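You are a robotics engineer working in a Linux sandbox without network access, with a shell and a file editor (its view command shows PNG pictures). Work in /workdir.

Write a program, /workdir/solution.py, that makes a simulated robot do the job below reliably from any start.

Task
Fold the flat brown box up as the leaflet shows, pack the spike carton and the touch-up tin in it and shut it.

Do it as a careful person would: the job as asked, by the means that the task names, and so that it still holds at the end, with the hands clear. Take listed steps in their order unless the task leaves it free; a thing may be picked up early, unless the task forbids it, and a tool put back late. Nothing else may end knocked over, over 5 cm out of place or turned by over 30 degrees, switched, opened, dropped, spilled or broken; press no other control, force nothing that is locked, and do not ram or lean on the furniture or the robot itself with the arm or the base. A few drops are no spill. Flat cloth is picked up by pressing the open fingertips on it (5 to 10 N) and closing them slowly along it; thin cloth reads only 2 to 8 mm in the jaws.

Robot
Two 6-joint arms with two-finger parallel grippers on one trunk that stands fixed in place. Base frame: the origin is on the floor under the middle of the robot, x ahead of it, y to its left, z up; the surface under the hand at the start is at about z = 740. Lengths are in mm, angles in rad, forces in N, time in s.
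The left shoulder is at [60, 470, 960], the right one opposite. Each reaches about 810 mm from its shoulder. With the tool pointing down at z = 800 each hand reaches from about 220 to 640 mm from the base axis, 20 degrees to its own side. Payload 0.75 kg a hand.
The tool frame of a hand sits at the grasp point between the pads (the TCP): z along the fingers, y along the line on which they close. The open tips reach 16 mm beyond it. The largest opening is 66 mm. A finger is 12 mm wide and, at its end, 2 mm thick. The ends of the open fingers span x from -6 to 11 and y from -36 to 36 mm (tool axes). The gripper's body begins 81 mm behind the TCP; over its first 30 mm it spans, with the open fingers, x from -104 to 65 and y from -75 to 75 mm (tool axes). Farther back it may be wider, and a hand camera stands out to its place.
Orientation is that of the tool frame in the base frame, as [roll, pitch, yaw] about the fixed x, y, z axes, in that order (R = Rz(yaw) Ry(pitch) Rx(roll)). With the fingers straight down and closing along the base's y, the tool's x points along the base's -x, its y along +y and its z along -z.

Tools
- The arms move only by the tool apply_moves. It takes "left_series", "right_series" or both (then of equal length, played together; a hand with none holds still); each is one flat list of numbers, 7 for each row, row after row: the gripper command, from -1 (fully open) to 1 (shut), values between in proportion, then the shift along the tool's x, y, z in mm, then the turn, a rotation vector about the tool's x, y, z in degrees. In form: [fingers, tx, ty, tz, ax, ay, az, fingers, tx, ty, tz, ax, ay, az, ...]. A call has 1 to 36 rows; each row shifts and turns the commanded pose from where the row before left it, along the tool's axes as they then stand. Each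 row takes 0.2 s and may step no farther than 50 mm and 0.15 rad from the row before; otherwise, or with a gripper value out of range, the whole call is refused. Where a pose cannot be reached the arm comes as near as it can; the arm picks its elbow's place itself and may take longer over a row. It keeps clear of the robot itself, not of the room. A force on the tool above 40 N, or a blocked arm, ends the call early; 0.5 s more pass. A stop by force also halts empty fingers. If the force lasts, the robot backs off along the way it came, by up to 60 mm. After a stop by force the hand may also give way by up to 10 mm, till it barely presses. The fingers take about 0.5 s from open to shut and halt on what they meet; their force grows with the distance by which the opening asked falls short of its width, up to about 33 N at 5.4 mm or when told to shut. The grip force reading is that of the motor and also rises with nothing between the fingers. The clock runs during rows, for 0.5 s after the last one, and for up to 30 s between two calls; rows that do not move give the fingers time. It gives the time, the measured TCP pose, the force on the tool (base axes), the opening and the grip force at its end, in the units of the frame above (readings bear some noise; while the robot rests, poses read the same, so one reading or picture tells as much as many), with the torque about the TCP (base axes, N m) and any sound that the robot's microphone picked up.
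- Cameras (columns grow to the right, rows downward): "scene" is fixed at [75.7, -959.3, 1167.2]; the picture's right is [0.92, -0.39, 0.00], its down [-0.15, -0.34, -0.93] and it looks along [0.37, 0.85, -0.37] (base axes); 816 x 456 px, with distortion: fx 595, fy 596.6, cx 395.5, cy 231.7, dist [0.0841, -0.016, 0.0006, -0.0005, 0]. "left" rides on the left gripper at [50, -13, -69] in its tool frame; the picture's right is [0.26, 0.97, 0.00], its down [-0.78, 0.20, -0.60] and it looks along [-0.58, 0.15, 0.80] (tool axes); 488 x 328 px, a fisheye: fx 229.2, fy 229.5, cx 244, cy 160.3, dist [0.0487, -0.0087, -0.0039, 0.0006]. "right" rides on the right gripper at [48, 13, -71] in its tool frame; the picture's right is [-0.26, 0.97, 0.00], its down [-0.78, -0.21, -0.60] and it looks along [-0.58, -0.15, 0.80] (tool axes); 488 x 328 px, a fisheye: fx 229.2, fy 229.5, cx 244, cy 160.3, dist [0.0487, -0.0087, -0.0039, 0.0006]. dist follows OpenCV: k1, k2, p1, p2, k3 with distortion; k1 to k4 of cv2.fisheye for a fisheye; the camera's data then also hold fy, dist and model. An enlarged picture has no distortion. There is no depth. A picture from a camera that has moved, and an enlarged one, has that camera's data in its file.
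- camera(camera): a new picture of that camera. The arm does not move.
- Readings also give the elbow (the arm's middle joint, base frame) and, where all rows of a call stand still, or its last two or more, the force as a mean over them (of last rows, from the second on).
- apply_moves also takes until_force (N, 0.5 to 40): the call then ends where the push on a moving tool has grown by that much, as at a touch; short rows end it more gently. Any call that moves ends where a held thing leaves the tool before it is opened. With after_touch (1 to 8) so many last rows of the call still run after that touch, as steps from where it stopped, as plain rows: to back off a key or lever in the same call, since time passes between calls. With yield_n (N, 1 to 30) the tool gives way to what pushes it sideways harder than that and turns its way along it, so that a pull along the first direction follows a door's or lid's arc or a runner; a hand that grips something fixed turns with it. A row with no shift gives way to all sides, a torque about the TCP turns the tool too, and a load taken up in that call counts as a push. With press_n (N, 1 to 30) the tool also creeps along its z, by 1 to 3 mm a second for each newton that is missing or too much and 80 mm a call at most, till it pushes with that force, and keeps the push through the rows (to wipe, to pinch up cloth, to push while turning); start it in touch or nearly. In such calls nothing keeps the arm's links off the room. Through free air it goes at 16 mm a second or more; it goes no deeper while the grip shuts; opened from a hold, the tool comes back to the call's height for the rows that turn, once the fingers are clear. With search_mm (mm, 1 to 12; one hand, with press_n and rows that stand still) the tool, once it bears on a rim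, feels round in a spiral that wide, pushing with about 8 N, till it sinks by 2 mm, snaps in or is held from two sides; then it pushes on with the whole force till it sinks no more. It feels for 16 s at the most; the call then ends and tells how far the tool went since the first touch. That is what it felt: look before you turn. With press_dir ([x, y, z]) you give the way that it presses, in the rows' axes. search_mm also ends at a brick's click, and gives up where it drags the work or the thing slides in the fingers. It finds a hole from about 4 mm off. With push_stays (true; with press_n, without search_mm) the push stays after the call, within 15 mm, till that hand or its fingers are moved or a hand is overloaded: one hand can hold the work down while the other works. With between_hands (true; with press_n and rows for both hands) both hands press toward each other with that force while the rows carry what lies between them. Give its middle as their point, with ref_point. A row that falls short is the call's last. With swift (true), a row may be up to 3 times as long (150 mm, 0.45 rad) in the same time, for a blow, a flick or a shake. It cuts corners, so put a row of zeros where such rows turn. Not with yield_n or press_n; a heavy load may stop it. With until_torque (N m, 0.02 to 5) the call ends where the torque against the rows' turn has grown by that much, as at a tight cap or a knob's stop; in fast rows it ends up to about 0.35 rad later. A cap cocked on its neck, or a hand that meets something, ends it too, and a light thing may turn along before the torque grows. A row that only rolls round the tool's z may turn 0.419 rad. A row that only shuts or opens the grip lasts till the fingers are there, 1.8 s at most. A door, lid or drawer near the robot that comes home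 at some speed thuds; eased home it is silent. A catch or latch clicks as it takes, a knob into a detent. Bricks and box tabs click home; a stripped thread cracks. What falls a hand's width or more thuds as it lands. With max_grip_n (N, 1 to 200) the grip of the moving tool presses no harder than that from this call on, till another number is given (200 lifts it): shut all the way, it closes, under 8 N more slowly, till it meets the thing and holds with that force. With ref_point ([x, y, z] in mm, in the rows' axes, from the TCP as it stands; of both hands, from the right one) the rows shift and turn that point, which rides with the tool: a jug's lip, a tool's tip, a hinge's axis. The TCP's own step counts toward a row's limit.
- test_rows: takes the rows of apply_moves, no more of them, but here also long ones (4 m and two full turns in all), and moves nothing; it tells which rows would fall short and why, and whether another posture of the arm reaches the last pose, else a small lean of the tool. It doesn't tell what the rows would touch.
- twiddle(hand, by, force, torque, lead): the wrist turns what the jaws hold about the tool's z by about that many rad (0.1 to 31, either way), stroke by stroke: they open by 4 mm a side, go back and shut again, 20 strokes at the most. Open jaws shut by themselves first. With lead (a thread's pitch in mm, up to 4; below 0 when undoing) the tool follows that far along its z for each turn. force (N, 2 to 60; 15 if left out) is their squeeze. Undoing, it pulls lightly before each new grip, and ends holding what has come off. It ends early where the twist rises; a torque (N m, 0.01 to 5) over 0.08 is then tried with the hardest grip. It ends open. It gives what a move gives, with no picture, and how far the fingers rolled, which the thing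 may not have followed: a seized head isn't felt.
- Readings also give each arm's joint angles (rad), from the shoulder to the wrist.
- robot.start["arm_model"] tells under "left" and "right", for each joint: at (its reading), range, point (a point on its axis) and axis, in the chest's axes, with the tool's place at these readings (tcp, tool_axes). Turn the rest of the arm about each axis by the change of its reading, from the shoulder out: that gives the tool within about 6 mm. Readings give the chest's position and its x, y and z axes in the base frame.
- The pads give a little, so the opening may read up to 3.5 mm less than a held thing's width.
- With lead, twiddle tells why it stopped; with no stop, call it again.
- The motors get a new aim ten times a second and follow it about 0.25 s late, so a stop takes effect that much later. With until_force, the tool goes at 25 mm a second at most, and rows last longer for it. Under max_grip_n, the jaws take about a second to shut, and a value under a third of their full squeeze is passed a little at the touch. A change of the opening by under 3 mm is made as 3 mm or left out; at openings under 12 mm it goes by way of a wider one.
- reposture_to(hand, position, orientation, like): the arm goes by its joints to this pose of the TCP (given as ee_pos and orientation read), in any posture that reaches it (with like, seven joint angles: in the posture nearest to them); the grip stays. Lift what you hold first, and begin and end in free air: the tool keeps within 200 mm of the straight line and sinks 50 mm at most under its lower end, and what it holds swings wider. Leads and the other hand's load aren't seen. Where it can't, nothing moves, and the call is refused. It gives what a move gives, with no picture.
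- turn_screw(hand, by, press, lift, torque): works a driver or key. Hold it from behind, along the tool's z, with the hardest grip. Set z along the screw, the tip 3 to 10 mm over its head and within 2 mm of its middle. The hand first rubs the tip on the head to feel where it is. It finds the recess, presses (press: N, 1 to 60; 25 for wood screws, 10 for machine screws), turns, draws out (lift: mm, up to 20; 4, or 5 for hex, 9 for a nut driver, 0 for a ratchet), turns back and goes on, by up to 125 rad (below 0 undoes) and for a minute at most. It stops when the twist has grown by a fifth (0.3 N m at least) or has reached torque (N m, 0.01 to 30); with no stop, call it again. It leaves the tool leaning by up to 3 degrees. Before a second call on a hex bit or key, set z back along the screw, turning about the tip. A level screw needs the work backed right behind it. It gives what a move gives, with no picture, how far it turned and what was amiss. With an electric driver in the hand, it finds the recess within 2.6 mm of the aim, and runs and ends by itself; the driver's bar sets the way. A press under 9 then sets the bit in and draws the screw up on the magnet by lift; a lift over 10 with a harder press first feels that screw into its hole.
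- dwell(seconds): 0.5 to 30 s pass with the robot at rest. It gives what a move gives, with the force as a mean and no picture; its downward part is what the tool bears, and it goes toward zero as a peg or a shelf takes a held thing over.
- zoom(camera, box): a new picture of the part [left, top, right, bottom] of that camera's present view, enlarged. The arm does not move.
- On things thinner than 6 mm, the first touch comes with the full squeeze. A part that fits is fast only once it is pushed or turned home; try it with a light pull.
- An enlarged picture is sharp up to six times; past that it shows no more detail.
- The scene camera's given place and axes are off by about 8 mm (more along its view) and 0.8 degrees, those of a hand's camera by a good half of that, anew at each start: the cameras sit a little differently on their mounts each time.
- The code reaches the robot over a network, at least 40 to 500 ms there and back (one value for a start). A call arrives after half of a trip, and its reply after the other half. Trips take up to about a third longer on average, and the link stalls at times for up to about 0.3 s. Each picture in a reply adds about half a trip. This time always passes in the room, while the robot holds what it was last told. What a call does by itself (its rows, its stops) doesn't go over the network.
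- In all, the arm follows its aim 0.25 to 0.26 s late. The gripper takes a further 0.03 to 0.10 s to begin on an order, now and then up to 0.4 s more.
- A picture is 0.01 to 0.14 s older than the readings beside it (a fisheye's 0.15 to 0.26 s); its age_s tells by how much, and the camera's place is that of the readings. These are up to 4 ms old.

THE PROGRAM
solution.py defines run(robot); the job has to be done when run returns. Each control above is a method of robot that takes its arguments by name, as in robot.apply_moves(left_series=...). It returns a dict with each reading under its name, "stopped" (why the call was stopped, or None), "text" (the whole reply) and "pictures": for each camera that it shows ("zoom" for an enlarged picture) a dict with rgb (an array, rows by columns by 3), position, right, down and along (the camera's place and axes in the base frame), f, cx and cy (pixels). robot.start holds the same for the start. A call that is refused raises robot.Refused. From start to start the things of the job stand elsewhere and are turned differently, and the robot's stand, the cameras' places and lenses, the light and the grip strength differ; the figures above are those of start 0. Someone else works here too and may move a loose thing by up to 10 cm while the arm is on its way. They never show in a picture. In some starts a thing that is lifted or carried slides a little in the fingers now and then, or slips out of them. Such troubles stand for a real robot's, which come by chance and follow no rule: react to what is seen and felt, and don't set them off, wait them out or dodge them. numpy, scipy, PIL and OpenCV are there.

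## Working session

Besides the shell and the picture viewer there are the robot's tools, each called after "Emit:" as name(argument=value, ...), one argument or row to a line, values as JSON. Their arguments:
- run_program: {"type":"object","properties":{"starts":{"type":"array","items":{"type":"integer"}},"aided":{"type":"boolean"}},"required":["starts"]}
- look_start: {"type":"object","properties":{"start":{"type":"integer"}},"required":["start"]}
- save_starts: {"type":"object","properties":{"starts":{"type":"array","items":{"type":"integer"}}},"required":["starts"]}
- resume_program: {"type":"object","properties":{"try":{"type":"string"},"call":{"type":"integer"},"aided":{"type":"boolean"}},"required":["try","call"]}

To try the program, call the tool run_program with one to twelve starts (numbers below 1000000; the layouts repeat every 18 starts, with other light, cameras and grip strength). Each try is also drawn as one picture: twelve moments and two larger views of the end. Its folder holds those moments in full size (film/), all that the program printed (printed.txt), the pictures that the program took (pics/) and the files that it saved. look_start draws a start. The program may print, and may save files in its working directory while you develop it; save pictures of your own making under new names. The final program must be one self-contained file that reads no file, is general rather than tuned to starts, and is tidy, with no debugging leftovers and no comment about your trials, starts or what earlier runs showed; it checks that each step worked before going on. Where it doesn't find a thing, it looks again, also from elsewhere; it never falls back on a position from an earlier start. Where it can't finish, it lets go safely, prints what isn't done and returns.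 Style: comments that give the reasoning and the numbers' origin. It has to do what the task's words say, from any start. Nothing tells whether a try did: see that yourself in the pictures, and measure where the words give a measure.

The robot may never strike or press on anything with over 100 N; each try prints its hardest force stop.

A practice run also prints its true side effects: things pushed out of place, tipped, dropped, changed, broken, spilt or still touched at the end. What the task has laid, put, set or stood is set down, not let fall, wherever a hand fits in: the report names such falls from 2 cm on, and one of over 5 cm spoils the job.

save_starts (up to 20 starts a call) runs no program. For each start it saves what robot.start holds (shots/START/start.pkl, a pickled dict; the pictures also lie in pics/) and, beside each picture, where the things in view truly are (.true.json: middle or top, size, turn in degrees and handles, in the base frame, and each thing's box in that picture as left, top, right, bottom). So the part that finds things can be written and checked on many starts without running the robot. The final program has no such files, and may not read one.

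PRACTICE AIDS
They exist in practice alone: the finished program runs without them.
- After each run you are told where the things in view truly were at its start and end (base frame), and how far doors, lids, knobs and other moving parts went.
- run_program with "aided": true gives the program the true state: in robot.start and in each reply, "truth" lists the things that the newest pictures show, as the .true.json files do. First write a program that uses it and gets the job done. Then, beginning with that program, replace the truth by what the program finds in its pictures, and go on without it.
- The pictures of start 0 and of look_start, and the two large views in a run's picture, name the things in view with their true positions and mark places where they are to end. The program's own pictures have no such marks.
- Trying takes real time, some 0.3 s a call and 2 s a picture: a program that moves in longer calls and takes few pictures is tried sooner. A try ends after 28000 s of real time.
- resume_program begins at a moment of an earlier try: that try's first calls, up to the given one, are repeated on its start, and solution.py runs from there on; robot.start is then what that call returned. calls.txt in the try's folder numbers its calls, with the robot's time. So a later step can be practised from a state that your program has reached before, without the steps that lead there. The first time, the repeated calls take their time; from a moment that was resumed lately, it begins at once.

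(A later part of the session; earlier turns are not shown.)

Emit:
run_program(
  starts=[74,75,79,80,81,82,83,84,85,87,88,89],
  aided=true,
)

```text
start 74: the program ran to its end; ended at 1202 s after 534 calls; force stops 0; side effects: none; picture: runs/089_start74/film.png
truly, at the start (base frame, mm): flat brown box middle [415.0, -198.0, 741.0], turned 18.0 degrees; spike carton middle [339.0, 221.0, 750.0], turned -23.0 degrees; flat brown box inside top [415.0, -197.0, 743.0], turned 18.0 degrees; touch-up tin middle [308.0, 45.0, 753.0], turned 28.0 degrees; flat brown box left back ear middle [274.0, -132.0, 741.0], turned to 0.0 degrees (shut 90.0, open 0.0); flat brown box back wall middle [381.0, -96.0, 741.0], turned to -0.0 degrees (shut 90.0, open 0.0); flat brown box left side middle [308.0, -234.0, 741.0], turned to 0.0 degrees (shut 90.0, open 0.0); flat brown box lid flap middle [317.0, 95.0, 741.0], turned to 0.0 degrees (shut 90.0, open 0.0); flat brown box left lid wing middle [250.0, -27.0, 741.0], turned to 0.0 degrees (shut 90.0, open 0.0); flat brown box lid middle [348.0, 2.0, 741.0], turned to -0.0 degrees (shut 90.0, open 0.0); flat brown box right lid wing middle [444.0, 38.0, 741.0], turned to 0.0 degrees (shut 90.0, open 0.0); flat brown box right back ear middle [488.0, -61.0, 742.0], turned to 0.0 degrees (shut 90.0, open 0.0); flat brown box right side middle [523.0, -163.0, 742.0], turned to -0.0 degrees (shut 90.0, open 0.0); flat brown box left front ear middle [342.0, -336.0, 741.0], turned to 0.0 degrees (shut 90.0, open 0.0); flat brown box front wall middle [450.0, -301.0, 741.0], turned to 0.0 degrees (shut 90.0, open 0.0); flat brown box wall top middle [459.0, -329.0, 741.0], turned to 0.0 degrees (shut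 90.0, open 0.0)
truly, at the end (base frame, mm): flat brown box middle [406.0, -27.0, 741.0], turned -1.0 degrees; blue spike middle [501.0, -505.0, 785.0], turned -90.0 degrees; flat brown box wall top middle [404.0, -106.0, 795.0], turned to 90.1 degrees (shut 90.0, open 0.0); flat brown box front wall middle [404.0, -109.0, 768.0], turned to 89.5 degrees (shut 90.0, open 0.0); blue spike middle [551.0, -505.0, 785.0], turned -90.0 degrees; flat brown box inner wall middle [405.0, -102.0, 768.0], turned to 89.1 degrees (shut 90.0, open 0.0); blue spike middle [603.0, -505.0, 785.0], turned -90.0 degrees; drilled block middle [578.0, -505.0, 760.0], turned -90.0 degrees; flat brown box back wall middle [407.0, 55.0, 768.0], turned to 87.8 degrees (shut 90.0, open 0.0); flat brown box left back ear middle [350.0, 52.0, 768.0], turned to 89.5 degrees (shut 90.0, open 0.0); flat brown box lid middle [406.0, -20.0, 792.0], turned to 94.4 degrees (shut 90.0, open 0.0); flat brown box left side middle [319.0, -26.0, 768.0], turned to 89.7 degrees (shut 90.0, open 0.0); flat brown box left lid wing middle [327.0, -21.0, 771.0], turned to 98.4 degrees (shut 90.0, open 0.0); blue spike middle [657.0, -505.0, 785.0], turned -90.0 degrees; flat brown box right side middle [493.0, -29.0, 768.0], turned to 89.7 degrees (shut 90.0, open 0.0)
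truly, parts that move: flat brown box left back ear turns from 90 (shut) to 0 (open) degrees: 0 at the start, -77.1 to 141.7 on the way, 89.5 at the end; flat brown box back wall turns from 90 (shut) to 0 (open) degrees: -0 at the start, -1.6 to 90.5 on the way, 87.8 at the end; flat brown box left side turns from 90 (shut) to 0 (open) degrees: 0 at the start, 0 to 160.7 on the way, 89.7 at the end; flat brown box lid flap turns from 90 (shut) to 0 (open) degrees: 0 at the start, 0 to 119.6 on the way, 85.4 at the end; flat brown box left lid wing turns from 90 (shut) to 0 (open) degrees: 0 at the start, 0 to 172 on the way, 98.4 at the end; flat brown box lid turns from 90 (shut) to 0 (open) degrees: -0 at the start, -1 to 94.7 on the way, 94.4 at the end; flat brown box right lid wing turns from 90 (shut) to 0 (open) degrees: 0 at the start, 0 to 172 on the way, 99.2 at the end; flat brown box right back ear turns from 90 (shut) to 0 (open) degrees: 0 at the start, -78.6 to 138.2 on the way, 89.5 at the end

start 75: the program ran to its end; ended at 1049 s after 504 calls; force stops 0; side effects: none; picture: runs/089_start75/film.png
truly, at the start (base frame, mm): flat brown box middle [442.0, 9.0, 742.0], turned -164.0 degrees; spike carton middle [620.0, 271.0, 750.0], turned 24.0 degrees; flat brown box inside top [442.0, 8.0, 743.0], turned -164.0 degrees; touch-up tin middle [347.0, 264.0, 750.0], turned 120.0 degrees; flat brown box right side middle [333.0, -23.0, 742.0], turned to -0.0 degrees (shut 90.0, open 0.0); flat brown box right back ear middle [364.0, -126.0, 742.0], turned to -0.0 degrees (shut 90.0, open 0.0); flat brown box back wall middle [473.0, -94.0, 742.0], turned to -0.1 degrees (shut 90.0, open 0.0); flat brown box right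 front ear middle [303.0, 81.0, 742.0], turned to -0.0 degrees (shut 90.0, open 0.0); flat brown box front wall middle [411.0, 113.0, 742.0], turned to 0.0 degrees (shut 90.0, open 0.0); flat brown box right lid wing middle [404.0, -225.0, 741.0], turned to -0.0 degrees (shut 90.0, open 0.0); flat brown box wall top middle [403.0, 142.0, 742.0], turned to -0.0 degrees (shut 90.0, open 0.0); flat brown box lid middle [502.0, -193.0, 741.0], turned to 0.1 degrees (shut 90.0, open 0.0); flat brown box left side middle [551.0, 41.0, 742.0], turned to -0.0 degrees (shut 90.0, open 0.0); flat brown box inner wall middle [395.0, 170.0, 742.0], turned to 0.0 degrees (shut 90.0, open 0.0); flat brown box left back ear middle [581.0, -62.0, 742.0], turned to -0.0 degrees (shut 90.0, open 0.0); flat brown box left front ear middle [520.0, 144.0, 742.0], turned to -0.0 degrees (shut 90.0, open 0.0)
truly, at the end (base frame, mm): flat brown box middle [408.0, 15.0, 741.0], turned -179.0 degrees; blue spike middle [504.0, -436.0, 785.0], turned -81.0 degrees; blue spike middle [552.0, -426.0, 785.0], turned -81.0 degrees; blue spike middle [604.0, -417.0, 785.0], turned -81.0 degrees; drilled block middle [579.0, -422.0, 760.0], turned -81.0 degrees; flat brown box wall top middle [407.0, 94.0, 795.0], turned to 86.3 degrees (shut 90.0, open 0.0); flat brown box front wall middle [406.0, 97.0, 768.0], turned to 89.5 degrees (shut 90.0, open 0.0); flat brown box right front ear middle [349.0, 93.0, 768.0], turned to 89.6 degrees (shut 90.0, open 0.0); flat brown box inner wall middle [407.0, 90.0, 769.0], turned to 92.9 degrees (shut 90.0, open 0.0); blue spike middle [657.0, -408.0, 785.0], turned -80.0 degrees; flat brown box back wall middle [410.0, -67.0, 768.0], turned to 87.8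 degrees (shut 90.0, open 0.0); flat brown box lid middle [408.0, 8.0, 791.0], turned to 94.7 degrees (shut 90.0, open 0.0); flat brown box right side middle [321.0, 14.0, 768.0], turned to 89.7 degrees (shut 90.0, open 0.0); flat brown box right lid wing middle [329.0, 9.0, 771.0], turned to 97.8 degrees (shut 90.0, open 0.0); flat brown box left side middle [495.0, 17.0, 768.0], turned to 89.7 degrees (shut 90.0, open 0.0); short shutter middle [548.0, -700.0, 806.0], turned -90.0 degrees
truly, parts that move: flat brown box right side turns from 90 (shut) to 0 (open) degrees: -0 at the start, -0 to 160.7 on the way, 89.7 at the end; flat brown box right back ear turns from 90 (shut) to 0 (open) degrees: -0 at the start, -77.2 to 140.4 on the way, 89.5 at the end; flat brown box back wall turns from 90 (shut) to 0 (open) degrees: -0.1 at the start, -1.2 to 90.5 on the way, 87.8 at the end; flat brown box right front ear turns from 90 (shut) to 0 (open) degrees: -0 at the start, -77.2 to 138.9 on the way, 89.6 at the end; flat brown box front wall turns from 90 (shut) to 0 (open) degrees: 0 at the start, 0 to 92 on the way, 89.5 at the end; flat brown box right lid wing turns from 90 (shut) to 0 (open) degrees: -0 at the start, -0 to 172 on the way, 97.8 at the end; flat brown box wall top turns from 90 (shut) to 0 (open) degrees: -0 at the start, -0.1 to 97.1 on the way, 86.3 at the end; flat brown box lid turns from 90 (shut) to 0 (open) degrees: 0.1 at the start, -1.2 to 94.7 on the way, 94.7 at the end

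start 79: the program ran to its end; ended at 1171 s after 551 calls; force stops 0; side effects: none; picture: runs/089_start79/film.png
truly, at the start (base frame, mm): flat brown box middle [457.0, -117.0, 742.0], turned 137.0 degrees; spike carton middle [465.0, 167.0, 750.0], turned 102.0 degrees; flat brown box inside top [456.0, -118.0, 743.0], turned 137.0 degrees; touch-up tin middle [336.0, 133.0, 750.0], turned -59.0 degrees; flat brown box right back ear middle [301.0, -118.0, 742.0], turned to -0.0 degrees (shut 90.0, open 0.0); flat brown box right front ear middle [448.0, 38.0, 742.0], turned to -0.0 degrees (shut 90.0, open 0.0); flat brown box right side middle [374.0, -40.0, 742.0], turned to -0.0 degrees (shut 90.0, open 0.0); flat brown box right lid wing middle [235.0, -204.0, 741.0], turned to -0.0 degrees (shut 90.0, open 0.0); flat brown box back wall middle [383.0, -196.0, 742.0], turned to -0.1 degrees (shut 90.0, open 0.0); flat brown box lid middle [312.0, -271.0, 741.0], turned to 0.1 degrees (shut 90.0, open 0.0); flat brown box front wall middle [531.0, -38.0, 742.0], turned to 0.0 degrees (shut 90.0, open 0.0); flat brown box wall top middle [551.0, -16.0, 742.0], turned to -0.0 degrees (shut 90.0, open 0.0); flat brown box inner wall middle [571.0, 5.0, 742.0], turned to 0.0 degrees (shut 90.0, open 0.0); flat brown box lid flap middle [245.0, -343.0, 741.0], turned to -0.0 degrees (shut 90.0, open 0.0); flat brown box left back ear middle [466.0, -273.0, 742.0], turned to -0.0 degrees (shut 90.0, open 0.0); flat brown box left lid wing middle [385.0, -344.0, 741.0], turned to -0.0 degrees (shut 90.0, open 0.0)
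truly, at the end (base frame, mm): flat brown box middle [398.0, 24.0, 741.0], turned -179.0 degrees; blue spike middle [551.0, -455.0, 785.0], turned -90.0 degrees; flat brown box wall top middle [397.0, 102.0, 795.0], turned to 89.9 degrees (shut 90.0, open 0.0); blue spike middle [601.0, -455.0, 785.0], turned -90.0 degrees; flat brown box front wall middle [397.0, 105.0, 768.0], turned to 89.5 degrees (shut 90.0, open 0.0); flat brown box right front ear middle [340.0, 101.0, 768.0], turned to 89.6 degrees (shut 90.0, open 0.0); flat brown box inner wall middle [397.0, 98.0, 768.0], turned to 89.3 degrees (shut 90.0, open 0.0); drilled block middle [628.0, -455.0, 760.0], turned -90.0 degrees; blue spike middle [653.0, -455.0, 785.0], turned -90.0 degrees; flat brown box back wall middle [400.0, -59.0, 768.0], turned to 87.8 degrees (shut 90.0, open 0.0); flat brown box lid middle [399.0, 17.0, 791.0], turned to 94.6 degrees (shut 90.0, open 0.0); flat brown box right side middle [312.0, 22.0, 768.0], turned to 89.7 degrees (shut 90.0, open 0.0); flat brown box right lid wing middle [319.0, 18.0, 771.0], turned to 98.1 degrees (shut 90.0, open 0.0); flat brown box left side middle [485.0, 25.0, 768.0], turned to 89.7 degrees (shut 90.0, open 0.0); blue spike middle [707.0, -455.0, 785.0], turned -90.0 degrees
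truly, parts that move: flat brown box right back ear turns from 90 (shut) to 0 (open) degrees: -0 at the start, -75.4 to 142.1 on the way, 89.5 at the end; flat brown box right front ear turns from 90 (shut) to 0 (open) degrees: -0 at the start, -75.4 to 139.1 on the way, 89.6 at the end; flat brown box right side turns from 90 (shut) to 0 (open) degrees: -0 at the start, -0 to 160.3 on the way, 89.7 at the end; flat brown box right lid wing turns from 90 (shut) to 0 (open) degrees: -0 at the start, -0 to 172 on the way, 98.1 at the end; flat brown box back wall turns from 90 (shut) to 0 (open) degrees: -0.1 at the start, -1.7 to 90.5 on the way, 87.8 at the end; flat brown box lid turns from 90 (shut) to 0 (open) degrees: 0.1 at the start, -1.1 to 94.7 on the way, 94.6 at the end; flat brown box front wall turns from 90 (shut) to 0 (open) degrees: 0 at the start, 0 to 91 on the way, 89.5 at the end; flat brown box wall top turns from 90 (shut) to 0 (open) degrees: -0 at the start, -0.1 to 98.5 on the way, 89.9 at the end

start 80: the program ran to its end; ended at 1338 s after 641 calls; force stops 1, the hardest at 40 N; side effects: none; picture: runs/089_start80/film.png
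truly, at the start (base frame, mm): flat brown box middle [413.0, -267.0, 742.0], turned 44.0 degrees; spike carton middle [475.0, 124.0, 750.0], turned 147.0 degrees; flat brown box inside top [412.0, -266.0, 743.0], turned 44.0 degrees; touch-up tin middle [355.0, 104.0, 750.0], turned -42.0 degrees; flat brown box right lid wing middle [337.0, -42.0, 741.0], turned to -0.0 degrees (shut 90.0, open 0.0); flat brown box right back ear middle [419.0, -111.0, 742.0], turned to -0.0 degrees (shut 90.0, open 0.0); flat brown box lid flap middle [197.0, -46.0, 741.0], turned to -0.0 degrees (shut 90.0, open 0.0); flat brown box lid middle [266.0, -116.0, 741.0], turned to 0.1 degrees (shut 90.0, open 0.0); flat brown box back wall middle [338.0, -190.0, 742.0], turned to -0.1 degrees (shut 90.0, open 0.0); flat brown box left back ear middle [257.0, -269.0, 742.0], turned to -0.0 degrees (shut 90.0, open 0.0); flat brown box left side middle [333.0, -346.0, 742.0], turned to -0.0 degrees (shut 90.0, open 0.0); flat brown box right side middle [494.0, -188.0, 742.0], turned to -0.0 degrees (shut 90.0, open 0.0); flat brown box left lid wing middle [190.0, -185.0, 741.0], turned to -0.0 degrees (shut 90.0, open 0.0); flat brown box front wall middle [489.0, -345.0, 742.0], turned to 0.0 degrees (shut 90.0, open 0.0); flat brown box left front ear middle [408.0, -423.0, 742.0], turned to -0.0 degrees (shut 90.0, open 0.0); flat brown box wall top middle [510.0, -366.0, 742.0], turned to -0.0 degrees (shut 90.0, open 0.0)
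truly, at the end (base frame, mm): flat brown box middle [400.0, -15.0, 741.0], turned 0.0 degrees; flat brown box wall top middle [400.0, -93.0, 795.0], turned to 88.6 degrees (shut 90.0, open 0.0); flat brown box front wall middle [400.0, -96.0, 768.0], turned to 89.5 degrees (shut 90.0, open 0.0); flat brown box inner wall middle [400.0, -89.0, 769.0], turned to 90.7 degrees (shut 90.0, open 0.0); flat brown box back wall middle [400.0, 68.0, 768.0], turned to 87.8 degrees (shut 90.0, open 0.0); flat brown box left back ear middle [343.0, 64.0, 768.0], turned to 89.5 degrees (shut 90.0, open 0.0); blue spike middle [501.0, -605.0, 785.0], turned -90.0 degrees; flat brown box lid middle [400.0, -8.0, 791.0], turned to 94.6 degrees (shut 90.0, open 0.0); blue spike middle [551.0, -605.0, 785.0], turned -90.0 degrees; flat brown box left side middle [313.0, -15.0, 768.0], turned to 89.7 degrees (shut 90.0, open 0.0); flat brown box left lid wing middle [321.0, -10.0, 771.0], turned to 98.2 degrees (shut 90.0, open 0.0); flat brown box right side middle [487.0, -15.0, 768.0], turned to 89.7 degrees (shut 90.0, open 0.0); blue spike middle [603.0, -605.0, 785.0], turned -90.0 degrees; drilled block middle [578.0, -605.0, 760.0], turned -90.0 degrees; blue spike middle [657.0, -605.0, 785.0], turned -90.0 degrees
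truly, parts that move: flat brown box right lid wing turns from 90 (shut) to 0 (open) degrees: -0 at the start, -0 to 172 on the way, 99.7 at the end; flat brown box right back ear turns from 90 (shut) to 0 (open) degrees: -0 at the start, -78.7 to 139.6 on the way, 89.5 at the end; flat brown box lid flap turns from 90 (shut) to 0 (open) degrees: -0 at the start, -0 to 122.2 on the way, 85.1 at the end; flat brown box lid turns from 90 (shut) to 0 (open) degrees: 0.1 at the start, -1.8 to 94.7 on the way, 94.6 at the end; flat brown box back wall turns from 90 (shut) to 0 (open) degrees: -0.1 at the start, -1.6 to 90.5 on the way, 87.8 at the end; flat brown box left back ear turns from 90 (shut) to 0 (open) degrees: -0 at the start, -77.8 to 140.8 on the way, 89.5 at the end; flat brown box left side turns from 90 (shut) to 0 (open) degrees: -0 at the start, -0 to 160.9 on the way, 89.7 at the end; flat brown box right side turns from 90 (shut) to 0 (open) degrees: -0 at the start, -0 to 161.1 on the way, 89.7 at the end

start 81: the program ran to its end; ended at 1242 s after 568 calls; force stops 0; side effects: none; picture: runs/089_start81/film.png
truly, at the start (base frame, mm): flat brown box middle [413.0, -128.0, 742.0], turned -146.0 degrees; spike carton middle [411.0, 212.0, 750.0], turned -16.0 degrees; flat brown box inside top [413.0, -130.0, 743.0], turned -146.0 degrees; touch-up tin middle [294.0, 108.0, 750.0], turned 169.0 degrees; flat brown box right side middle [318.0, -191.0, 742.0], turned to -0.0 degrees (shut 90.0, open 0.0); flat brown box right front ear middle [259.0, -101.0, 742.0], turned to -0.0 degrees (shut 90.0, open 0.0); flat brown box front wall middle [353.0, -38.0, 742.0], turned to 0.0 degrees (shut 90.0, open 0.0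); flat brown box inner wall middle [320.0, 12.0, 742.0], turned to 0.0 degrees (shut 90.0, open 0.0); flat brown box wall top middle [336.0, -13.0, 742.0], turned to -0.0 degrees (shut 90.0, open 0.0); flat brown box left front ear middle [447.0, 24.0, 742.0], turned to -0.0 degrees (shut 90.0, open 0.0); flat brown box right back ear middle [378.0, -280.0, 742.0], turned to -0.0 degrees (shut 90.0, open 0.0); flat brown box back wall middle [472.0, -218.0, 742.0], turned to -0.1 degrees (shut 90.0, open 0.0); flat brown box left side middle [507.0, -65.0, 742.0], turned to -0.0 degrees (shut 90.0, open 0.0); flat brown box left back ear middle [566.0, -155.0, 742.0], turned to -0.0 degrees (shut 90.0, open 0.0); flat brown box right lid wing middle [446.0, -364.0, 741.0], turned to -0.0 degrees (shut 90.0, open 0.0); flat brown box lid middle [529.0, -304.0, 741.0], turned to 0.1 degrees (shut 90.0, open 0.0)
truly, at the end (base frame, mm): flat brown box middle [402.0, 22.0, 741.0], turned -178.0 degrees; blue spike middle [501.0, -505.0, 785.0], turned -90.0 degrees; blue spike middle [551.0, -505.0, 785.0], turned -90.0 degrees; flat brown box wall top middle [400.0, 101.0, 795.0], turned to 90.4 degrees (shut 90.0, open 0.0); flat brown box front wall middle [399.0, 104.0, 768.0], turned to 89.5 degrees (shut 90.0, open 0.0); flat brown box right front ear middle [342.0, 99.0, 768.0], turned to 89.6 degrees (shut 90.0, open 0.0); blue spike middle [603.0, -505.0, 785.0], turned -90.0 degrees; drilled block middle [578.0, -505.0, 760.0], turned -90.0 degrees; flat brown box back wall middle [405.0, -60.0, 768.0], turned to 87.8 degrees (shut 90.0, open 0.0); blue spike middle [657.0, -505.0, 785.0], turned -90.0 degrees; flat brown box lid middle [402.0, 15.0, 791.0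], turned to 94.5 degrees (shut 90.0, open 0.0); flat brown box right side middle [316.0, 19.0, 768.0], turned to 89.7 degrees (shut 90.0, open 0.0); flat brown box right lid wing middle [323.0, 15.0, 771.0], turned to 98.5 degrees (shut 90.0, open 0.0); flat brown box left side middle [489.0, 25.0, 768.0], turned to 89.7 degrees (shut 90.0, open 0.0)
truly, parts that move: flat brown box right side turns from 90 (shut) to 0 (open) degrees: -0 at the start, -0 to 160.7 on the way, 89.7 at the end; flat brown box right front ear turns from 90 (shut) to 0 (open) degrees: -0 at the start, -77.3 to 140.3 on the way, 89.6 at the end; flat brown box front wall turns from 90 (shut) to 0 (open) degrees: 0 at the start, -0.1 to 91.1 on the way, 89.5 at the end; flat brown box inner wall turns from 90 (shut) to 0 (open) degrees: 0 at the start, 0 to 109.3 on the way, 88.9 at the end; flat brown box wall top turns from 90 (shut) to 0 (open) degrees: -0 at the start, -0.1 to 98.5 on the way, 90.4 at the end; flat brown box left front ear turns from 90 (shut) to 0 (open) degrees: -0 at the start, -78.7 to 138.1 on the way, 89.6 at the end; flat brown box right back ear turns from 90 (shut) to 0 (open) degrees: -0 at the start, -77.2 to 140.2 on the way, 89.5 at the end; flat brown box back wall turns from 90 (shut) to 0 (open) degrees: -0.1 at the start, -1.4 to 90.5 on the way, 87.8 at the end

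start 82: the program ran to its end; ended at 1392 s after 648 calls; force stops 0; side effects: none; picture: runs/089_start82/film.png
truly, at the start (base frame, mm): flat brown box middle [515.0, -238.0, 742.0], turned 2.0 degrees; spike carton middle [329.0, 101.0, 750.0], turned 56.0 degrees; flat brown box inside top [514.0, -236.0, 743.0], turned 2.0 degrees; touch-up tin middle [479.0, 228.0, 750.0], turned 146.0 degrees; flat brown box left side middle [401.0, -242.0, 742.0], turned to -0.0 degrees (shut 90.0, open 0.0); flat brown box left front ear middle [406.0, -350.0, 742.0], turned to -0.0 degrees (shut 90.0, open 0.0); flat brown box front wall middle [519.0, -346.0, 742.0], turned to 0.0 degrees (shut 90.0, open 0.0); flat brown box left back ear middle [397.0, -135.0, 742.0], turned to -0.0 degrees (shut 90.0, open 0.0); flat brown box wall top middle [520.0, -376.0, 742.0], turned to -0.0 degrees (shut 90.0, open 0.0); flat brown box left lid wing middle [403.0, -27.0, 741.0], turned to -0.0 degrees (shut 90.0, open 0.0); flat brown box inner wall middle [521.0, -405.0, 742.0], turned to 0.0 degrees (shut 90.0, open 0.0); flat brown box back wall middle [510.0, -129.0, 742.0], turned to -0.1 degrees (shut 90.0, open 0.0); flat brown box lid flap middle [502.0, 72.0, 741.0], turned to -0.0 degrees (shut 90.0, open 0.0); flat brown box lid middle [506.0, -27.0, 741.0], turned to 0.1 degrees (shut 90.0, open 0.0); flat brown box right side middle [628.0, -233.0, 742.0], turned to -0.0 degrees (shut 90.0, open 0.0); flat brown box right front ear middle [632.0, -340.0, 742.0], turned to -0.0 degrees (shut 90.0, open 0.0)
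truly, at the end (base frame, mm): flat brown box middle [409.0, -19.0, 741.0], turned -2.0 degrees; flat brown box wall top middle [407.0, -98.0, 795.0], turned to 90.3 degrees (shut 90.0, open 0.0); flat brown box front wall middle [407.0, -101.0, 768.0], turned to 89.5 degrees (shut 90.0, open 0.0); flat brown box inner wall middle [407.0, -94.0, 768.0], turned to 88.9 degrees (shut 90.0, open 0.0); blue spike middle [601.0, -505.0, 785.0], turned -90.0 degrees; flat brown box back wall middle [412.0, 63.0, 768.0], turned to 87.8 degrees (shut 90.0, open 0.0); flat brown box left back ear middle [354.0, 61.0, 768.0], turned to 89.5 degrees (shut 90.0, open 0.0); flat brown box lid middle [410.0, -12.0, 791.0], turned to 94.7 degrees (shut 90.0, open 0.0); blue spike middle [651.0, -505.0, 785.0], turned -90.0 degrees; flat brown box left side middle [323.0, -17.0, 768.0], turned to 89.7 degrees (shut 90.0, open 0.0); flat brown box left lid wing middle [331.0, -12.0, 771.0], turned to 98.3 degrees (shut 90.0, open 0.0); flat brown box right side middle [496.0, -22.0, 768.0], turned to 89.7 degrees (shut 90.0, open 0.0); drilled block middle [678.0, -505.0, 760.0], turned -90.0 degrees; blue spike middle [703.0, -505.0, 785.0], turned -90.0 degrees
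truly, parts that move: flat brown box left side turns from 90 (shut) to 0 (open) degrees: -0 at the start, -0 to 160.8 on the way, 89.7 at the end; flat brown box left front ear turns from 90 (shut) to 0 (open) degrees: -0 at the start, -77.6 to 137.8 on the way, 89.6 at the end; flat brown box front wall turns from 90 (shut) to 0 (open) degrees: 0 at the start, 0 to 91 on the way, 89.5 at the end; flat brown box left back ear turns from 90 (shut) to 0 (open) degrees: -0 at the start, -77.6 to 141 on the way, 89.5 at the end; flat brown box wall top turns from 90 (shut) to 0 (open) degrees: -0 at the start, -0 to 98.6 on the way, 90.3 at the end; flat brown box left lid wing turns from 90 (shut) to 0 (open) degrees: -0 at the start, -0 to 172 on the way, 98.3 at the end; flat brown box inner wall turns from 90 (shut) to 0 (open) degrees: 0 at the start, 0 to 110.1 on the way, 88.9 at the end; flat brown box back wall turns from 90 (shut) to 0 (open) degrees: -0.1 at the start, -1.7 to 90.5 on the way, 87.8 at the end

start 83: the program ran to its end; ended at 1091 s after 556 calls; force stops 0; side effects: none; picture: runs/089_start83/film.png
truly, at the start (base frame, mm): flat brown box middle [312.0, -172.0, 742.0], turned 7.0 degrees; spike carton middle [496.0, 125.0, 750.0], turned 173.0 degrees; flat brown box inside top [312.0, -170.0, 743.0], turned 7.0 degrees; touch-up tin middle [405.0, 221.0, 750.0], turned 28.0 degrees; flat brown box lid flap middle [274.0, 136.0, 741.0], turned to -0.0 degrees (shut 90.0, open 0.0); flat brown box front wall middle [325.0, -279.0, 742.0], turned to 0.0 degrees (shut 90.0, open 0.0); flat brown box wall top middle [328.0, -309.0, 742.0], turned to -0.0 degrees (shut 90.0, open 0.0); flat brown box right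 front ear middle [437.0, -265.0, 742.0], turned to -0.0 degrees (shut 90.0, open 0.0); flat brown box right side middle [424.0, -158.0, 742.0], turned to -0.0 degrees (shut 90.0, open 0.0); flat brown box right lid wing middle [388.0, 53.0, 741.0], turned to -0.0 degrees (shut 90.0, open 0.0); flat brown box lid middle [286.0, 38.0, 741.0], turned to 0.1 degrees (shut 90.0, open 0.0); flat brown box inner wall middle [332.0, -338.0, 742.0], turned to 0.0 degrees (shut 90.0, open 0.0); flat brown box left front ear middle [213.0, -292.0, 742.0], turned to -0.0 degrees (shut 90.0, open 0.0); flat brown box left side middle [199.0, -186.0, 742.0], turned to -0.0 degrees (shut 90.0, open 0.0); flat brown box back wall middle [299.0, -64.0, 742.0], turned to -0.1 degrees (shut 90.0, open 0.0); flat brown box left lid wing middle [184.0, 29.0, 741.0], turned to -0.0 degrees (shut 90.0, open 0.0)
truly, at the end (base frame, mm): flat brown box middle [405.0, -22.0, 741.0], turned -2.0 degrees; blue spike middle [501.0, -505.0, 785.0], turned -90.0 degrees; flat brown box wall top middle [402.0, -101.0, 795.0], turned to 89.7 degrees (shut 90.0, open 0.0); blue spike middle [551.0, -505.0, 785.0], turned -90.0 degrees; flat brown box front wall middle [401.0, -104.0, 768.0], turned to 89.5 degrees (shut 90.0, open 0.0); flat brown box inner wall middle [402.0, -97.0, 768.0], turned to 89.5 degrees (shut 90.0, open 0.0); blue spike middle [603.0, -505.0, 785.0], turned -90.0 degrees; drilled block middle [578.0, -505.0, 760.0], turned -90.0 degrees; flat brown box back wall middle [408.0, 60.0, 768.0], turned to 87.8 degrees (shut 90.0, open 0.0); flat brown box left back ear middle [350.0, 58.0, 768.0], turned to 89.5 degrees (shut 90.0, open 0.0); flat brown box lid middle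 [405.0, -15.0, 791.0], turned to 94.7 degrees (shut 90.0, open 0.0); flat brown box left side middle [318.0, -19.0, 768.0], turned to 89.7 degrees (shut 90.0, open 0.0); flat brown box left lid wing middle [326.0, -15.0, 771.0], turned to 97.9 degrees (shut 90.0, open 0.0); blue spike middle [657.0, -505.0, 785.0], turned -90.0 degrees; flat brown box right side middle [491.0, -25.0, 768.0], turned to 89.7 degrees (shut 90.0, open 0.0); leaflet middle [728.0, -138.0, 873.0], turned -65.0 degrees
truly, parts that move: flat brown box lid flap turns from 90 (shut) to 0 (open) degrees: -0 at the start, -0 to 120 on the way, 85.1 at the end; flat brown box front wall turns from 90 (shut) to 0 (open) degrees: 0 at the start, 0 to 90.7 on the way, 89.5 at the end; flat brown box wall top turns from 90 (shut) to 0 (open) degrees: -0 at the start, -0.1 to 98.3 on the way, 89.7 at the end; flat brown box right front ear turns from 90 (shut) to 0 (open) degrees: -0 at the start, -78.8 to 137.3 on the way, 89.6 at the end; flat brown box right side turns from 90 (shut) to 0 (open) degrees: -0 at the start, -0 to 161.1 on the way, 89.7 at the end; flat brown box right lid wing turns from 90 (shut) to 0 (open) degrees: -0 at the start, -0 to 172 on the way, 98.6 at the end; flat brown box lid turns from 90 (shut) to 0 (open) degrees: 0.1 at the start, -1.2 to 94.7 on the way, 94.7 at the end; flat brown box inner wall turns from 90 (shut) to 0 (open) degrees: 0 at the start, -0.1 to 109.8 on the way, 89.5 at the end

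start 84: the program ran to its end; ended at 1040 s after 530 calls; force stops 0; side effects: none; picture: runs/089_start84/film.png
truly, at the start (base frame, mm): flat brown box middle [441.0, -44.0, 742.0], turned -161.0 degrees; spike carton middle [459.0, 231.0, 750.0], turned -81.0 degrees; flat brown box inside top [442.0, -45.0, 743.0], turned -161.0 degrees; touch-up tin middle [345.0, 231.0, 750.0], turned 29.0 degrees; flat brown box right side middle [334.0, -81.0, 742.0], turned to -0.0 degrees (shut 90.0, open 0.0); flat brown box right front ear middle [299.0, 20.0, 742.0], turned to -0.0 degrees (shut 90.0, open 0.0); flat brown box right back ear middle [370.0, -183.0, 742.0], turned to -0.0 degrees (shut 90.0, open 0.0); flat brown box inner wall middle [386.0, 114.0, 742.0], turned to 0.0 degrees (shut 90.0, open 0.0); flat brown box wall top middle [395.0, 87.0, 742.0], turned to -0.0 degrees (shut 90.0, open 0.0); flat brown box front wall middle [405.0, 58.0, 742.0], turned to 0.0 degrees (shut 90.0, open 0.0); flat brown box back wall middle [477.0, -146.0, 742.0], turned to -0.1 degrees (shut 90.0, open 0.0); flat brown box left front ear middle [512.0, 95.0, 742.0], turned to -0.0 degrees (shut 90.0, open 0.0); flat brown box right lid wing middle [416.0, -280.0, 741.0], turned to -0.0 degrees (shut 90.0, open 0.0); flat brown box left side middle [548.0, -6.0, 742.0], turned to -0.0 degrees (shut 90.0, open 0.0); flat brown box lid middle [511.0, -243.0, 741.0], turned to 0.1 degrees (shut 90.0, open 0.0); flat brown box left back ear middle [583.0, -108.0, 742.0], turned to -0.0 degrees (shut 90.0, open 0.0)
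truly, at the end (base frame, mm): flat brown box middle [399.0, 19.0, 741.0], turned -179.0 degrees; blue spike middle [501.0, -505.0, 785.0], turned -90.0 degrees; blue spike middle [551.0, -505.0, 785.0], turned -90.0 degrees; flat brown box wall top middle [399.0, 97.0, 795.0], turned to 88.0 degrees (shut 90.0, open 0.0); flat brown box front wall middle [398.0, 100.0, 768.0], turned to 89.5 degrees (shut 90.0, open 0.0); flat brown box right front ear middle [341.0, 96.0, 768.0], turned to 89.6 degrees (shut 90.0, open 0.0); flat brown box inner wall middle [399.0, 93.0, 769.0], turned to 91.2 degrees (shut 90.0, open 0.0); blue spike middle [603.0, -505.0, 785.0], turned -90.0 degrees; drilled block middle [578.0, -505.0, 760.0], turned -90.0 degrees; flat brown box back wall middle [400.0, -64.0, 768.0], turned to 87.8 degrees (shut 90.0, open 0.0); blue spike middle [657.0, -505.0, 785.0], turned -90.0 degrees; flat brown box lid middle [399.0, 11.0, 791.0], turned to 94.6 degrees (shut 90.0, open 0.0); flat brown box right side middle [313.0, 18.0, 768.0], turned to 89.7 degrees (shut 90.0, open 0.0); flat brown box right lid wing middle [320.0, 13.0, 771.0], turned to 97.7 degrees (shut 90.0, open 0.0); flat brown box left side middle [486.0, 19.0, 768.0], turned to 89.7 degrees (shut 90.0, open 0.0)
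truly, parts that move: flat brown box right side turns from 90 (shut) to 0 (open) degrees: -0 at the start, -0 to 160.6 on the way, 89.7 at the end; flat brown box right front ear turns from 90 (shut) to 0 (open) degrees: -0 at the start, -76.9 to 140.9 on the way, 89.6 at the end; flat brown box right back ear turns from 90 (shut) to 0 (open) degrees: -0 at the start, -76.9 to 140.1 on the way, 89.5 at the end; flat brown box inner wall turns from 90 (shut) to 0 (open) degrees: 0 at the start, 0 to 110.1 on the way, 91.2 at the end; flat brown box wall top turns from 90 (shut) to 0 (open) degrees: -0 at the start, -0.1 to 98.4 on the way, 88 at the end; flat brown box front wall turns from 90 (shut) to 0 (open) degrees: 0 at the start, 0 to 90.7 on the way, 89.5 at the end; flat brown box back wall turns from 90 (shut) to 0 (open) degrees: -0.1 at the start, -1.6 to 90.5 on the way, 87.8 at the end; flat brown box left front ear turns from 90 (shut) to 0 (open) degrees: -0 at the start, -78.9 to 139.5 on the way, 89.6 at the end

start 85: the program ran to its end; ended at 1231 s after 590 calls; force stops 0; side effects: none; picture: runs/089_start85/film.png
truly, at the start (base frame, mm): flat brown box middle [497.0, -245.0, 742.0], turned 162.0 degrees; spike carton middle [501.0, 64.0, 750.0], turned -11.0 degrees; flat brown box inside top [496.0, -246.0, 743.0], turned 162.0 degrees; touch-up tin middle [382.0, 119.0, 750.0], turned 70.0 degrees; flat brown box right side middle [390.0, -209.0, 742.0], turned to -0.0 degrees (shut 90.0, open 0.0); flat brown box right back ear middle [356.0, -312.0, 742.0], turned to -0.0 degrees (shut 90.0, open 0.0); flat brown box right front ear middle [423.0, -107.0, 742.0], turned to -0.0 degrees (shut 90.0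, open 0.0); flat brown box back wall middle [463.0, -348.0, 742.0], turned to -0.1 degrees (shut 90.0, open 0.0); flat brown box right lid wing middle [333.0, -417.0, 741.0], turned to -0.0 degrees (shut 90.0, open 0.0); flat brown box front wall middle [531.0, -142.0, 742.0], turned to 0.0 degrees (shut 90.0, open 0.0); flat brown box wall top middle [540.0, -114.0, 742.0], turned to -0.0 degrees (shut 90.0, open 0.0); flat brown box lid middle [431.0, -445.0, 741.0], turned to 0.1 degrees (shut 90.0, open 0.0); flat brown box inner wall middle [549.0, -86.0, 742.0], turned to 0.0 degrees (shut 90.0, open 0.0); flat brown box left side middle [605.0, -280.0, 742.0], turned to -0.0 degrees (shut 90.0, open 0.0); flat brown box left back ear middle [571.0, -382.0, 742.0], turned to -0.0 degrees (shut 90.0, open 0.0); flat brown box left front ear middle [638.0, -178.0, 742.0], turned to -0.0 degrees (shut 90.0, open 0.0)
truly, at the end (base frame, mm): flat brown box middle [403.0, 17.0, 741.0], turned -178.0 degrees; flat brown box wall top middle [400.0, 96.0, 795.0], turned to 90.2 degrees (shut 90.0, open 0.0); flat brown box front wall middle [400.0, 99.0, 768.0], turned to 89.5 degrees (shut 90.0, open 0.0); flat brown box right front ear middle [343.0, 94.0, 768.0], turned to 89.6 degrees (shut 90.0, open 0.0); flat brown box inner wall middle [400.0, 92.0, 768.0], turned to 89.0 degrees (shut 90.0, open 0.0); flat brown box back wall middle [406.0, -65.0, 768.0], turned to 87.8 degrees (shut 90.0, open 0.0); flat brown box lid middle [403.0, 10.0, 791.0], turned to 94.6 degrees (shut 90.0, open 0.0); blue spike middle [601.0, -605.0, 785.0], turned -90.0 degrees; flat brown box right side middle [316.0, 14.0, 768.0], turned to 89.7 degrees (shut 90.0, open 0.0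); flat brown box right lid wing middle [324.0, 10.0, 771.0], turned to 98.3 degrees (shut 90.0, open 0.0); flat brown box left side middle [489.0, 21.0, 768.0], turned to 89.7 degrees (shut 90.0, open 0.0); blue spike middle [651.0, -605.0, 785.0], turned -90.0 degrees; drilled block middle [678.0, -605.0, 760.0], turned -90.0 degrees; blue spike middle [703.0, -605.0, 785.0], turned -90.0 degrees
truly, parts that move: flat brown box right side turns from 90 (shut) to 0 (open) degrees: -0 at the start, -0 to 160.5 on the way, 89.7 at the end; flat brown box right back ear turns from 90 (shut) to 0 (open) degrees: -0 at the start, -76.4 to 141.6 on the way, 89.5 at the end; flat brown box right front ear turns from 90 (shut) to 0 (open) degrees: -0 at the start, -76.5 to 140.7 on the way, 89.6 at the end; flat brown box back wall turns from 90 (shut) to 0 (open) degrees: -0.1 at the start, -1.5 to 90.5 on the way, 87.8 at the end; flat brown box right lid wing turns from 90 (shut) to 0 (open) degrees: -0 at the start, -0 to 172 on the way, 98.3 at the end; flat brown box front wall turns from 90 (shut) to 0 (open) degrees: 0 at the start, -1 to 91.2 on the way, 89.5 at the end; flat brown box wall top turns from 90 (shut) to 0 (open) degrees: -0 at the start, -1.4 to 98.4 on the way, 90.2 at the end; flat brown box lid turns from 90 (shut) to 0 (open) degrees: 0.1 at the start, -1.1 to 94.7 on the way, 94.6 at the end

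start 87: the program ran to its end; ended at 1176 s after 607 calls; force stops 0; side effects: none; picture: runs/089_start87/film.png
truly, at the start (base frame, mm): flat brown box middle [475.0, -125.0, 742.0], turned 137.0 degrees; spike carton middle [363.0, 158.0, 750.0], turned 54.0 degrees; flat brown box inside top [474.0, -126.0, 743.0], turned 137.0 degrees; touch-up tin middle [296.0, -12.0, 750.0], turned -54.0 degrees; flat brown box back wall middle [401.0, -204.0, 742.0], turned to -0.1 degrees (shut 90.0, open 0.0); flat brown box lid middle [331.0, -280.0, 741.0], turned to 0.1 degrees (shut 90.0, open 0.0); flat brown box left back ear middle [484.0, -281.0, 742.0], turned to -0.0 degrees (shut 90.0, open 0.0); flat brown box right back ear middle [319.0, -127.0, 742.0], turned to -0.0 degrees (shut 90.0, open 0.0); flat brown box left lid wing middle [404.0, -352.0, 741.0], turned to -0.0 degrees (shut 90.0, open 0.0); flat brown box right lid wing middle [254.0, -213.0, 741.0], turned to -0.0 degrees (shut 90.0, open 0.0); flat brown box right front ear middle [465.0, 31.0, 742.0], turned to -0.0 degrees (shut 90.0, open 0.0); flat brown box lid flap middle [264.0, -352.0, 741.0], turned to -0.0 degrees (shut 90.0, open 0.0); flat brown box right side middle [392.0, -48.0, 742.0], turned to -0.0 degrees (shut 90.0, open 0.0); flat brown box left side middle [558.0, -202.0, 742.0], turned to -0.0 degrees (shut 90.0, open 0.0); flat brown box front wall middle [548.0, -46.0, 742.0], turned to 0.0 degrees (shut 90.0, open 0.0); flat brown box wall top middle [569.0, -24.0, 742.0], turned to -0.0 degrees (shut 90.0, open 0.0)
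truly, at the end (base frame, mm): flat brown box middle [402.0, 25.0, 741.0], turned -178.0 degrees; flat brown box wall top middle [399.0, 104.0, 795.0], turned to 90.3 degrees (shut 90.0, open 0.0); flat brown box front wall middle [399.0, 107.0, 768.0], turned to 89.5 degrees (shut 90.0, open 0.0); flat brown box right front ear middle [342.0, 102.0, 768.0], turned to 89.6 degrees (shut 90.0, open 0.0); flat brown box inner wall middle [400.0, 100.0, 768.0], turned to 89.0 degrees (shut 90.0, open 0.0); blue spike middle [551.0, -555.0, 785.0], turned -90.0 degrees; blue spike middle [601.0, -555.0, 785.0], turned -90.0 degrees; flat brown box back wall middle [404.0, -57.0, 768.0], turned to 87.8 degrees (shut 90.0, open 0.0); flat brown box lid middle [402.0, 18.0, 791.0], turned to 94.6 degrees (shut 90.0, open 0.0); flat brown box right side middle [315.0, 23.0, 768.0], turned to 89.7 degrees (shut 90.0, open 0.0); flat brown box right lid wing middle [322.0, 18.0, 771.0], turned to 97.5 degrees (shut 90.0, open 0.0); drilled block middle [628.0, -555.0, 760.0], turned -90.0 degrees; blue spike middle [653.0, -555.0, 785.0], turned -90.0 degrees; flat brown box left side middle [488.0, 28.0, 768.0], turned to 89.7 degrees (shut 90.0, open 0.0); blue spike middle [707.0, -555.0, 785.0], turned -90.0 degrees; leaflet middle [788.0, -204.0, 873.0], turned -94.0 degrees
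truly, parts that move: flat brown box back wall turns from 90 (shut) to 0 (open) degrees: -0.1 at the start, -1.6 to 90.5 on the way, 87.8 at the end; flat brown box lid turns from 90 (shut) to 0 (open) degrees: 0.1 at the start, -1.3 to 94.7 on the way, 94.6 at the end; flat brown box left back ear turns from 90 (shut) to 0 (open) degrees: -0 at the start, -78.7 to 139.4 on the way, 89.5 at the end; flat brown box right back ear turns from 90 (shut) to 0 (open) degrees: -0 at the start, -77.3 to 141.1 on the way, 89.5 at the end; flat brown box left lid wing turns from 90 (shut) to 0 (open) degrees: -0 at the start, -0 to 172 on the way, 97.9 at the end; flat brown box right lid wing turns from 90 (shut) to 0 (open) degrees: -0 at the start, -0 to 172 on the way, 97.5 at the end; flat brown box right front ear turns from 90 (shut) to 0 (open) degrees: -0 at the start, -77.3 to 140.2 on the way, 89.6 at the end; flat brown box lid flap turns from 90 (shut) to 0 (open) degrees: -0 at the start, -0 to 121.2 on the way, 85.2 at the end

start 88: the program ran to its end; ended at 1210 s after 539 calls; force stops 0; side effects: none; picture: runs/089_start88/film.png
truly, at the start (base frame, mm): flat brown box middle [546.0, -244.0, 741.0], turned 30.0 degrees; spike carton middle [340.0, 25.0, 753.0], turned -114.0 degrees; flat brown box inside top [545.0, -242.0, 743.0], turned 30.0 degrees; touch-up tin middle [454.0, 131.0, 750.0], turned -137.0 degrees; flat brown box left side middle [448.0, -300.0, 741.0], turned to 0.0 degrees (shut 90.0, open 0.0); flat brown box left back ear middle [395.0, -206.0, 741.0], turned to 0.0 degrees (shut 90.0, open 0.0); flat brown box left front ear middle [502.0, -393.0, 742.0], turned to 0.0 degrees (shut 90.0, open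 0.0); flat brown box back wall middle [492.0, -150.0, 741.0], turned to -0.0 degrees (shut 90.0, open 0.0); flat brown box lid flap middle [392.0, 25.0, 741.0], turned to -0.0 degrees (shut 90.0, open 0.0); flat brown box front wall middle [600.0, -338.0, 741.0], turned to -0.0 degrees (shut 90.0, open 0.0); flat brown box left lid wing middle [351.0, -108.0, 742.0], turned to 0.0 degrees (shut 90.0, open 0.0); flat brown box wall top middle [615.0, -363.0, 741.0], turned to 0.0 degrees (shut 90.0, open 0.0); blue spike middle [551.0, -555.0, 785.0], turned -90.0 degrees; flat brown box inner wall middle [630.0, -389.0, 741.0], turned to 0.0 degrees (shut 90.0, open 0.0); flat brown box lid middle [441.0, -60.0, 742.0], turned to 0.0 degrees (shut 90.0, open 0.0); blue spike middle [601.0, -555.0, 785.0], turned -90.0 degrees
truly, at the end (base frame, mm): flat brown box middle [408.0, -22.0, 741.0], turned -1.0 degrees; flat brown box wall top middle [406.0, -100.0, 794.0], turned to 90.5 degrees (shut 90.0, open 0.0); flat brown box front wall middle [406.0, -104.0, 768.0], turned to 89.5 degrees (shut 90.0, open 0.0); flat brown box inner wall middle [406.0, -97.0, 768.0], turned to 88.7 degrees (shut 90.0, open 0.0); blue spike middle [551.0, -555.0, 785.0], turned -90.0 degrees; flat brown box back wall middle [410.0, 61.0, 768.0], turned to 87.8 degrees (shut 90.0, open 0.0); flat brown box left back ear middle [352.0, 58.0, 768.0], turned to 89.5 degrees (shut 90.0, open 0.0); blue spike middle [601.0, -555.0, 785.0], turned -90.0 degrees; flat brown box lid middle [408.0, -15.0, 791.0], turned to 94.6 degrees (shut 90.0, open 0.0); flat brown box left side middle [321.0, -20.0, 768.0], turned to 89.7 degrees (shut 90.0, open 0.0); flat brown box left lid wing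 middle [329.0, -16.0, 771.0], turned to 98.6 degrees (shut 90.0, open 0.0); flat brown box right side middle [495.0, -24.0, 768.0], turned to 89.7 degrees (shut 90.0, open 0.0); drilled block middle [628.0, -555.0, 760.0], turned -90.0 degrees; blue spike middle [653.0, -555.0, 785.0], turned -90.0 degrees; blue spike middle [707.0, -555.0, 785.0], turned -90.0 degrees
truly, parts that move: flat brown box left side turns from 90 (shut) to 0 (open) degrees: 0 at the start, 0 to 160.9 on the way, 89.7 at the end; flat brown box left back ear turns from 90 (shut) to 0 (open) degrees: 0 at the start, -77.7 to 140.8 on the way, 89.5 at the end; flat brown box left front ear turns from 90 (shut) to 0 (open) degrees: 0 at the start, -77.8 to 138.4 on the way, 89.6 at the end; flat brown box back wall turns from 90 (shut) to 0 (open) degrees: -0 at the start, -1.4 to 90.5 on the way, 87.8 at the end; flat brown box lid flap turns from 90 (shut) to 0 (open) degrees: -0 at the start, -0.1 to 117.8 on the way, 85.1 at the end; flat brown box front wall turns from 90 (shut) to 0 (open) degrees: -0 at the start, -0 to 91.2 on the way, 89.5 at the end; flat brown box left lid wing turns from 90 (shut) to 0 (open) degrees: 0 at the start, 0 to 172 on the way, 98.6 at the end; flat brown box wall top turns from 90 (shut) to 0 (open) degrees: 0 at the start, 0 to 98.4 on the way, 90.5 at the end

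start 89: the program ran to its end; ended at 1165 s after 572 calls; force stops 0; side effects: none; picture: runs/089_start89/film.png
truly, at the start (base frame, mm): flat brown box middle [482.0, -186.0, 742.0], turned 169.0 degrees; spike carton middle [564.0, 74.0, 750.0], turned 19.0 degrees; flat brown box inside top [481.0, -188.0, 743.0], turned 169.0 degrees; touch-up tin middle [375.0, 83.0, 750.0], turned 42.0 degrees; flat brown box right back ear middle [350.0, -270.0, 742.0], turned to -0.0 degrees (shut 90.0, open 0.0); flat brown box right side middle [371.0, -165.0, 742.0], turned to -0.0 degrees (shut 90.0, open 0.0); flat brown box back wall middle [461.0, -292.0, 742.0], turned to -0.1 degrees (shut 90.0, open 0.0); flat brown box right lid wing middle [340.0, -377.0, 741.0], turned to -0.0 degrees (shut 90.0, open 0.0); flat brown box right front ear middle [391.0, -59.0, 742.0], turned to -0.0 degrees (shut 90.0, open 0.0); flat brown box lid middle [442.0, -393.0, 741.0], turned to 0.1 degrees (shut 90.0, open 0.0); flat brown box inner wall middle [514.0, -22.0, 742.0], turned to 0.0 degrees (shut 90.0, open 0.0); flat brown box front wall middle [502.0, -80.0, 742.0], turned to 0.0 degrees (shut 90.0, open 0.0); flat brown box left back ear middle [572.0, -313.0, 742.0], turned to -0.0 degrees (shut 90.0, open 0.0); flat brown box wall top middle [508.0, -50.0, 742.0], turned to -0.0 degrees (shut 90.0, open 0.0); flat brown box left side middle [593.0, -208.0, 742.0], turned to -0.0 degrees (shut 90.0, open 0.0); flat brown box left lid wing middle [542.0, -416.0, 741.0], turned to -0.0 degrees (shut 90.0, open 0.0)
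truly, at the end (base frame, mm): flat brown box middle [400.0, 26.0, 741.0], turned -179.0 degrees; flat brown box wall top middle [399.0, 104.0, 795.0], turned to 90.2 degrees (shut 90.0, open 0.0); flat brown box front wall middle [399.0, 107.0, 768.0], turned to 89.5 degrees (shut 90.0, open 0.0); flat brown box right front ear middle [342.0, 103.0, 768.0], turned to 89.6 degrees (shut 90.0, open 0.0); flat brown box inner wall middle [399.0, 100.0, 768.0], turned to 89.0 degrees (shut 90.0, open 0.0); flat brown box lid flap middle [399.0, 96.0, 767.0], turned to 85.5 degrees (shut 90.0, open 0.0); flat brown box back wall middle [401.0, -57.0, 768.0], turned to 87.8 degrees (shut 90.0, open 0.0); flat brown box right back ear middle [344.0, -53.0, 768.0], turned to 89.5 degrees (shut 90.0, open 0.0); blue spike middle [551.0, -605.0, 785.0], turned -90.0 degrees; flat brown box lid middle [400.0, 19.0, 792.0], turned to 94.3 degrees (shut 90.0, open 0.0); flat brown box right side middle [313.0, 25.0, 768.0], turned to 89.7 degrees (shut 90.0, open 0.0); flat brown box right lid wing middle [321.0, 20.0, 771.0], turned to 98.6 degrees (shut 90.0, open 0.0); blue spike middle [601.0, -605.0, 785.0], turned -90.0 degrees; flat brown box left side middle [487.0, 27.0, 768.0], turned to 89.7 degrees (shut 90.0, open 0.0); drilled block middle [628.0, -605.0, 760.0], turned -90.0 degrees; blue spike middle [653.0, -605.0, 785.0], turned -90.0 degrees
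truly, parts that move: flat brown box right back ear turns from 90 (shut) to 0 (open) degrees: -0 at the start, -78 to 140.4 on the way, 89.5 at the end; flat brown box right side turns from 90 (shut) to 0 (open) degrees: -0 at the start, -0 to 160.9 on the way, 89.7 at the end; flat brown box back wall turns from 90 (shut) to 0 (open) degrees: -0.1 at the start, -1.6 to 90.5 on the way, 87.8 at the end; flat brown box right lid wing turns from 90 (shut) to 0 (open) degrees: -0 at the start, -0 to 172 on the way, 98.6 at the end; flat brown box right front ear turns from 90 (shut) to 0 (open) degrees: -0 at the start, -78 to 140.6 on the way, 89.6 at the end; flat brown box lid turns from 90 (shut) to 0 (open) degrees: 0.1 at the start, -0.9 to 94.7 on the way, 94.3 at the end; flat brown box inner wall turns from 90 (shut) to 0 (open) degrees: 0 at the start, 0 to 109.6 on the way, 89 at the end; flat brown box front wall turns from 90 (shut) to 0 (open) degrees: 0 at the start, -0.2 to 90.9 on the way, 89.5 at the end
```

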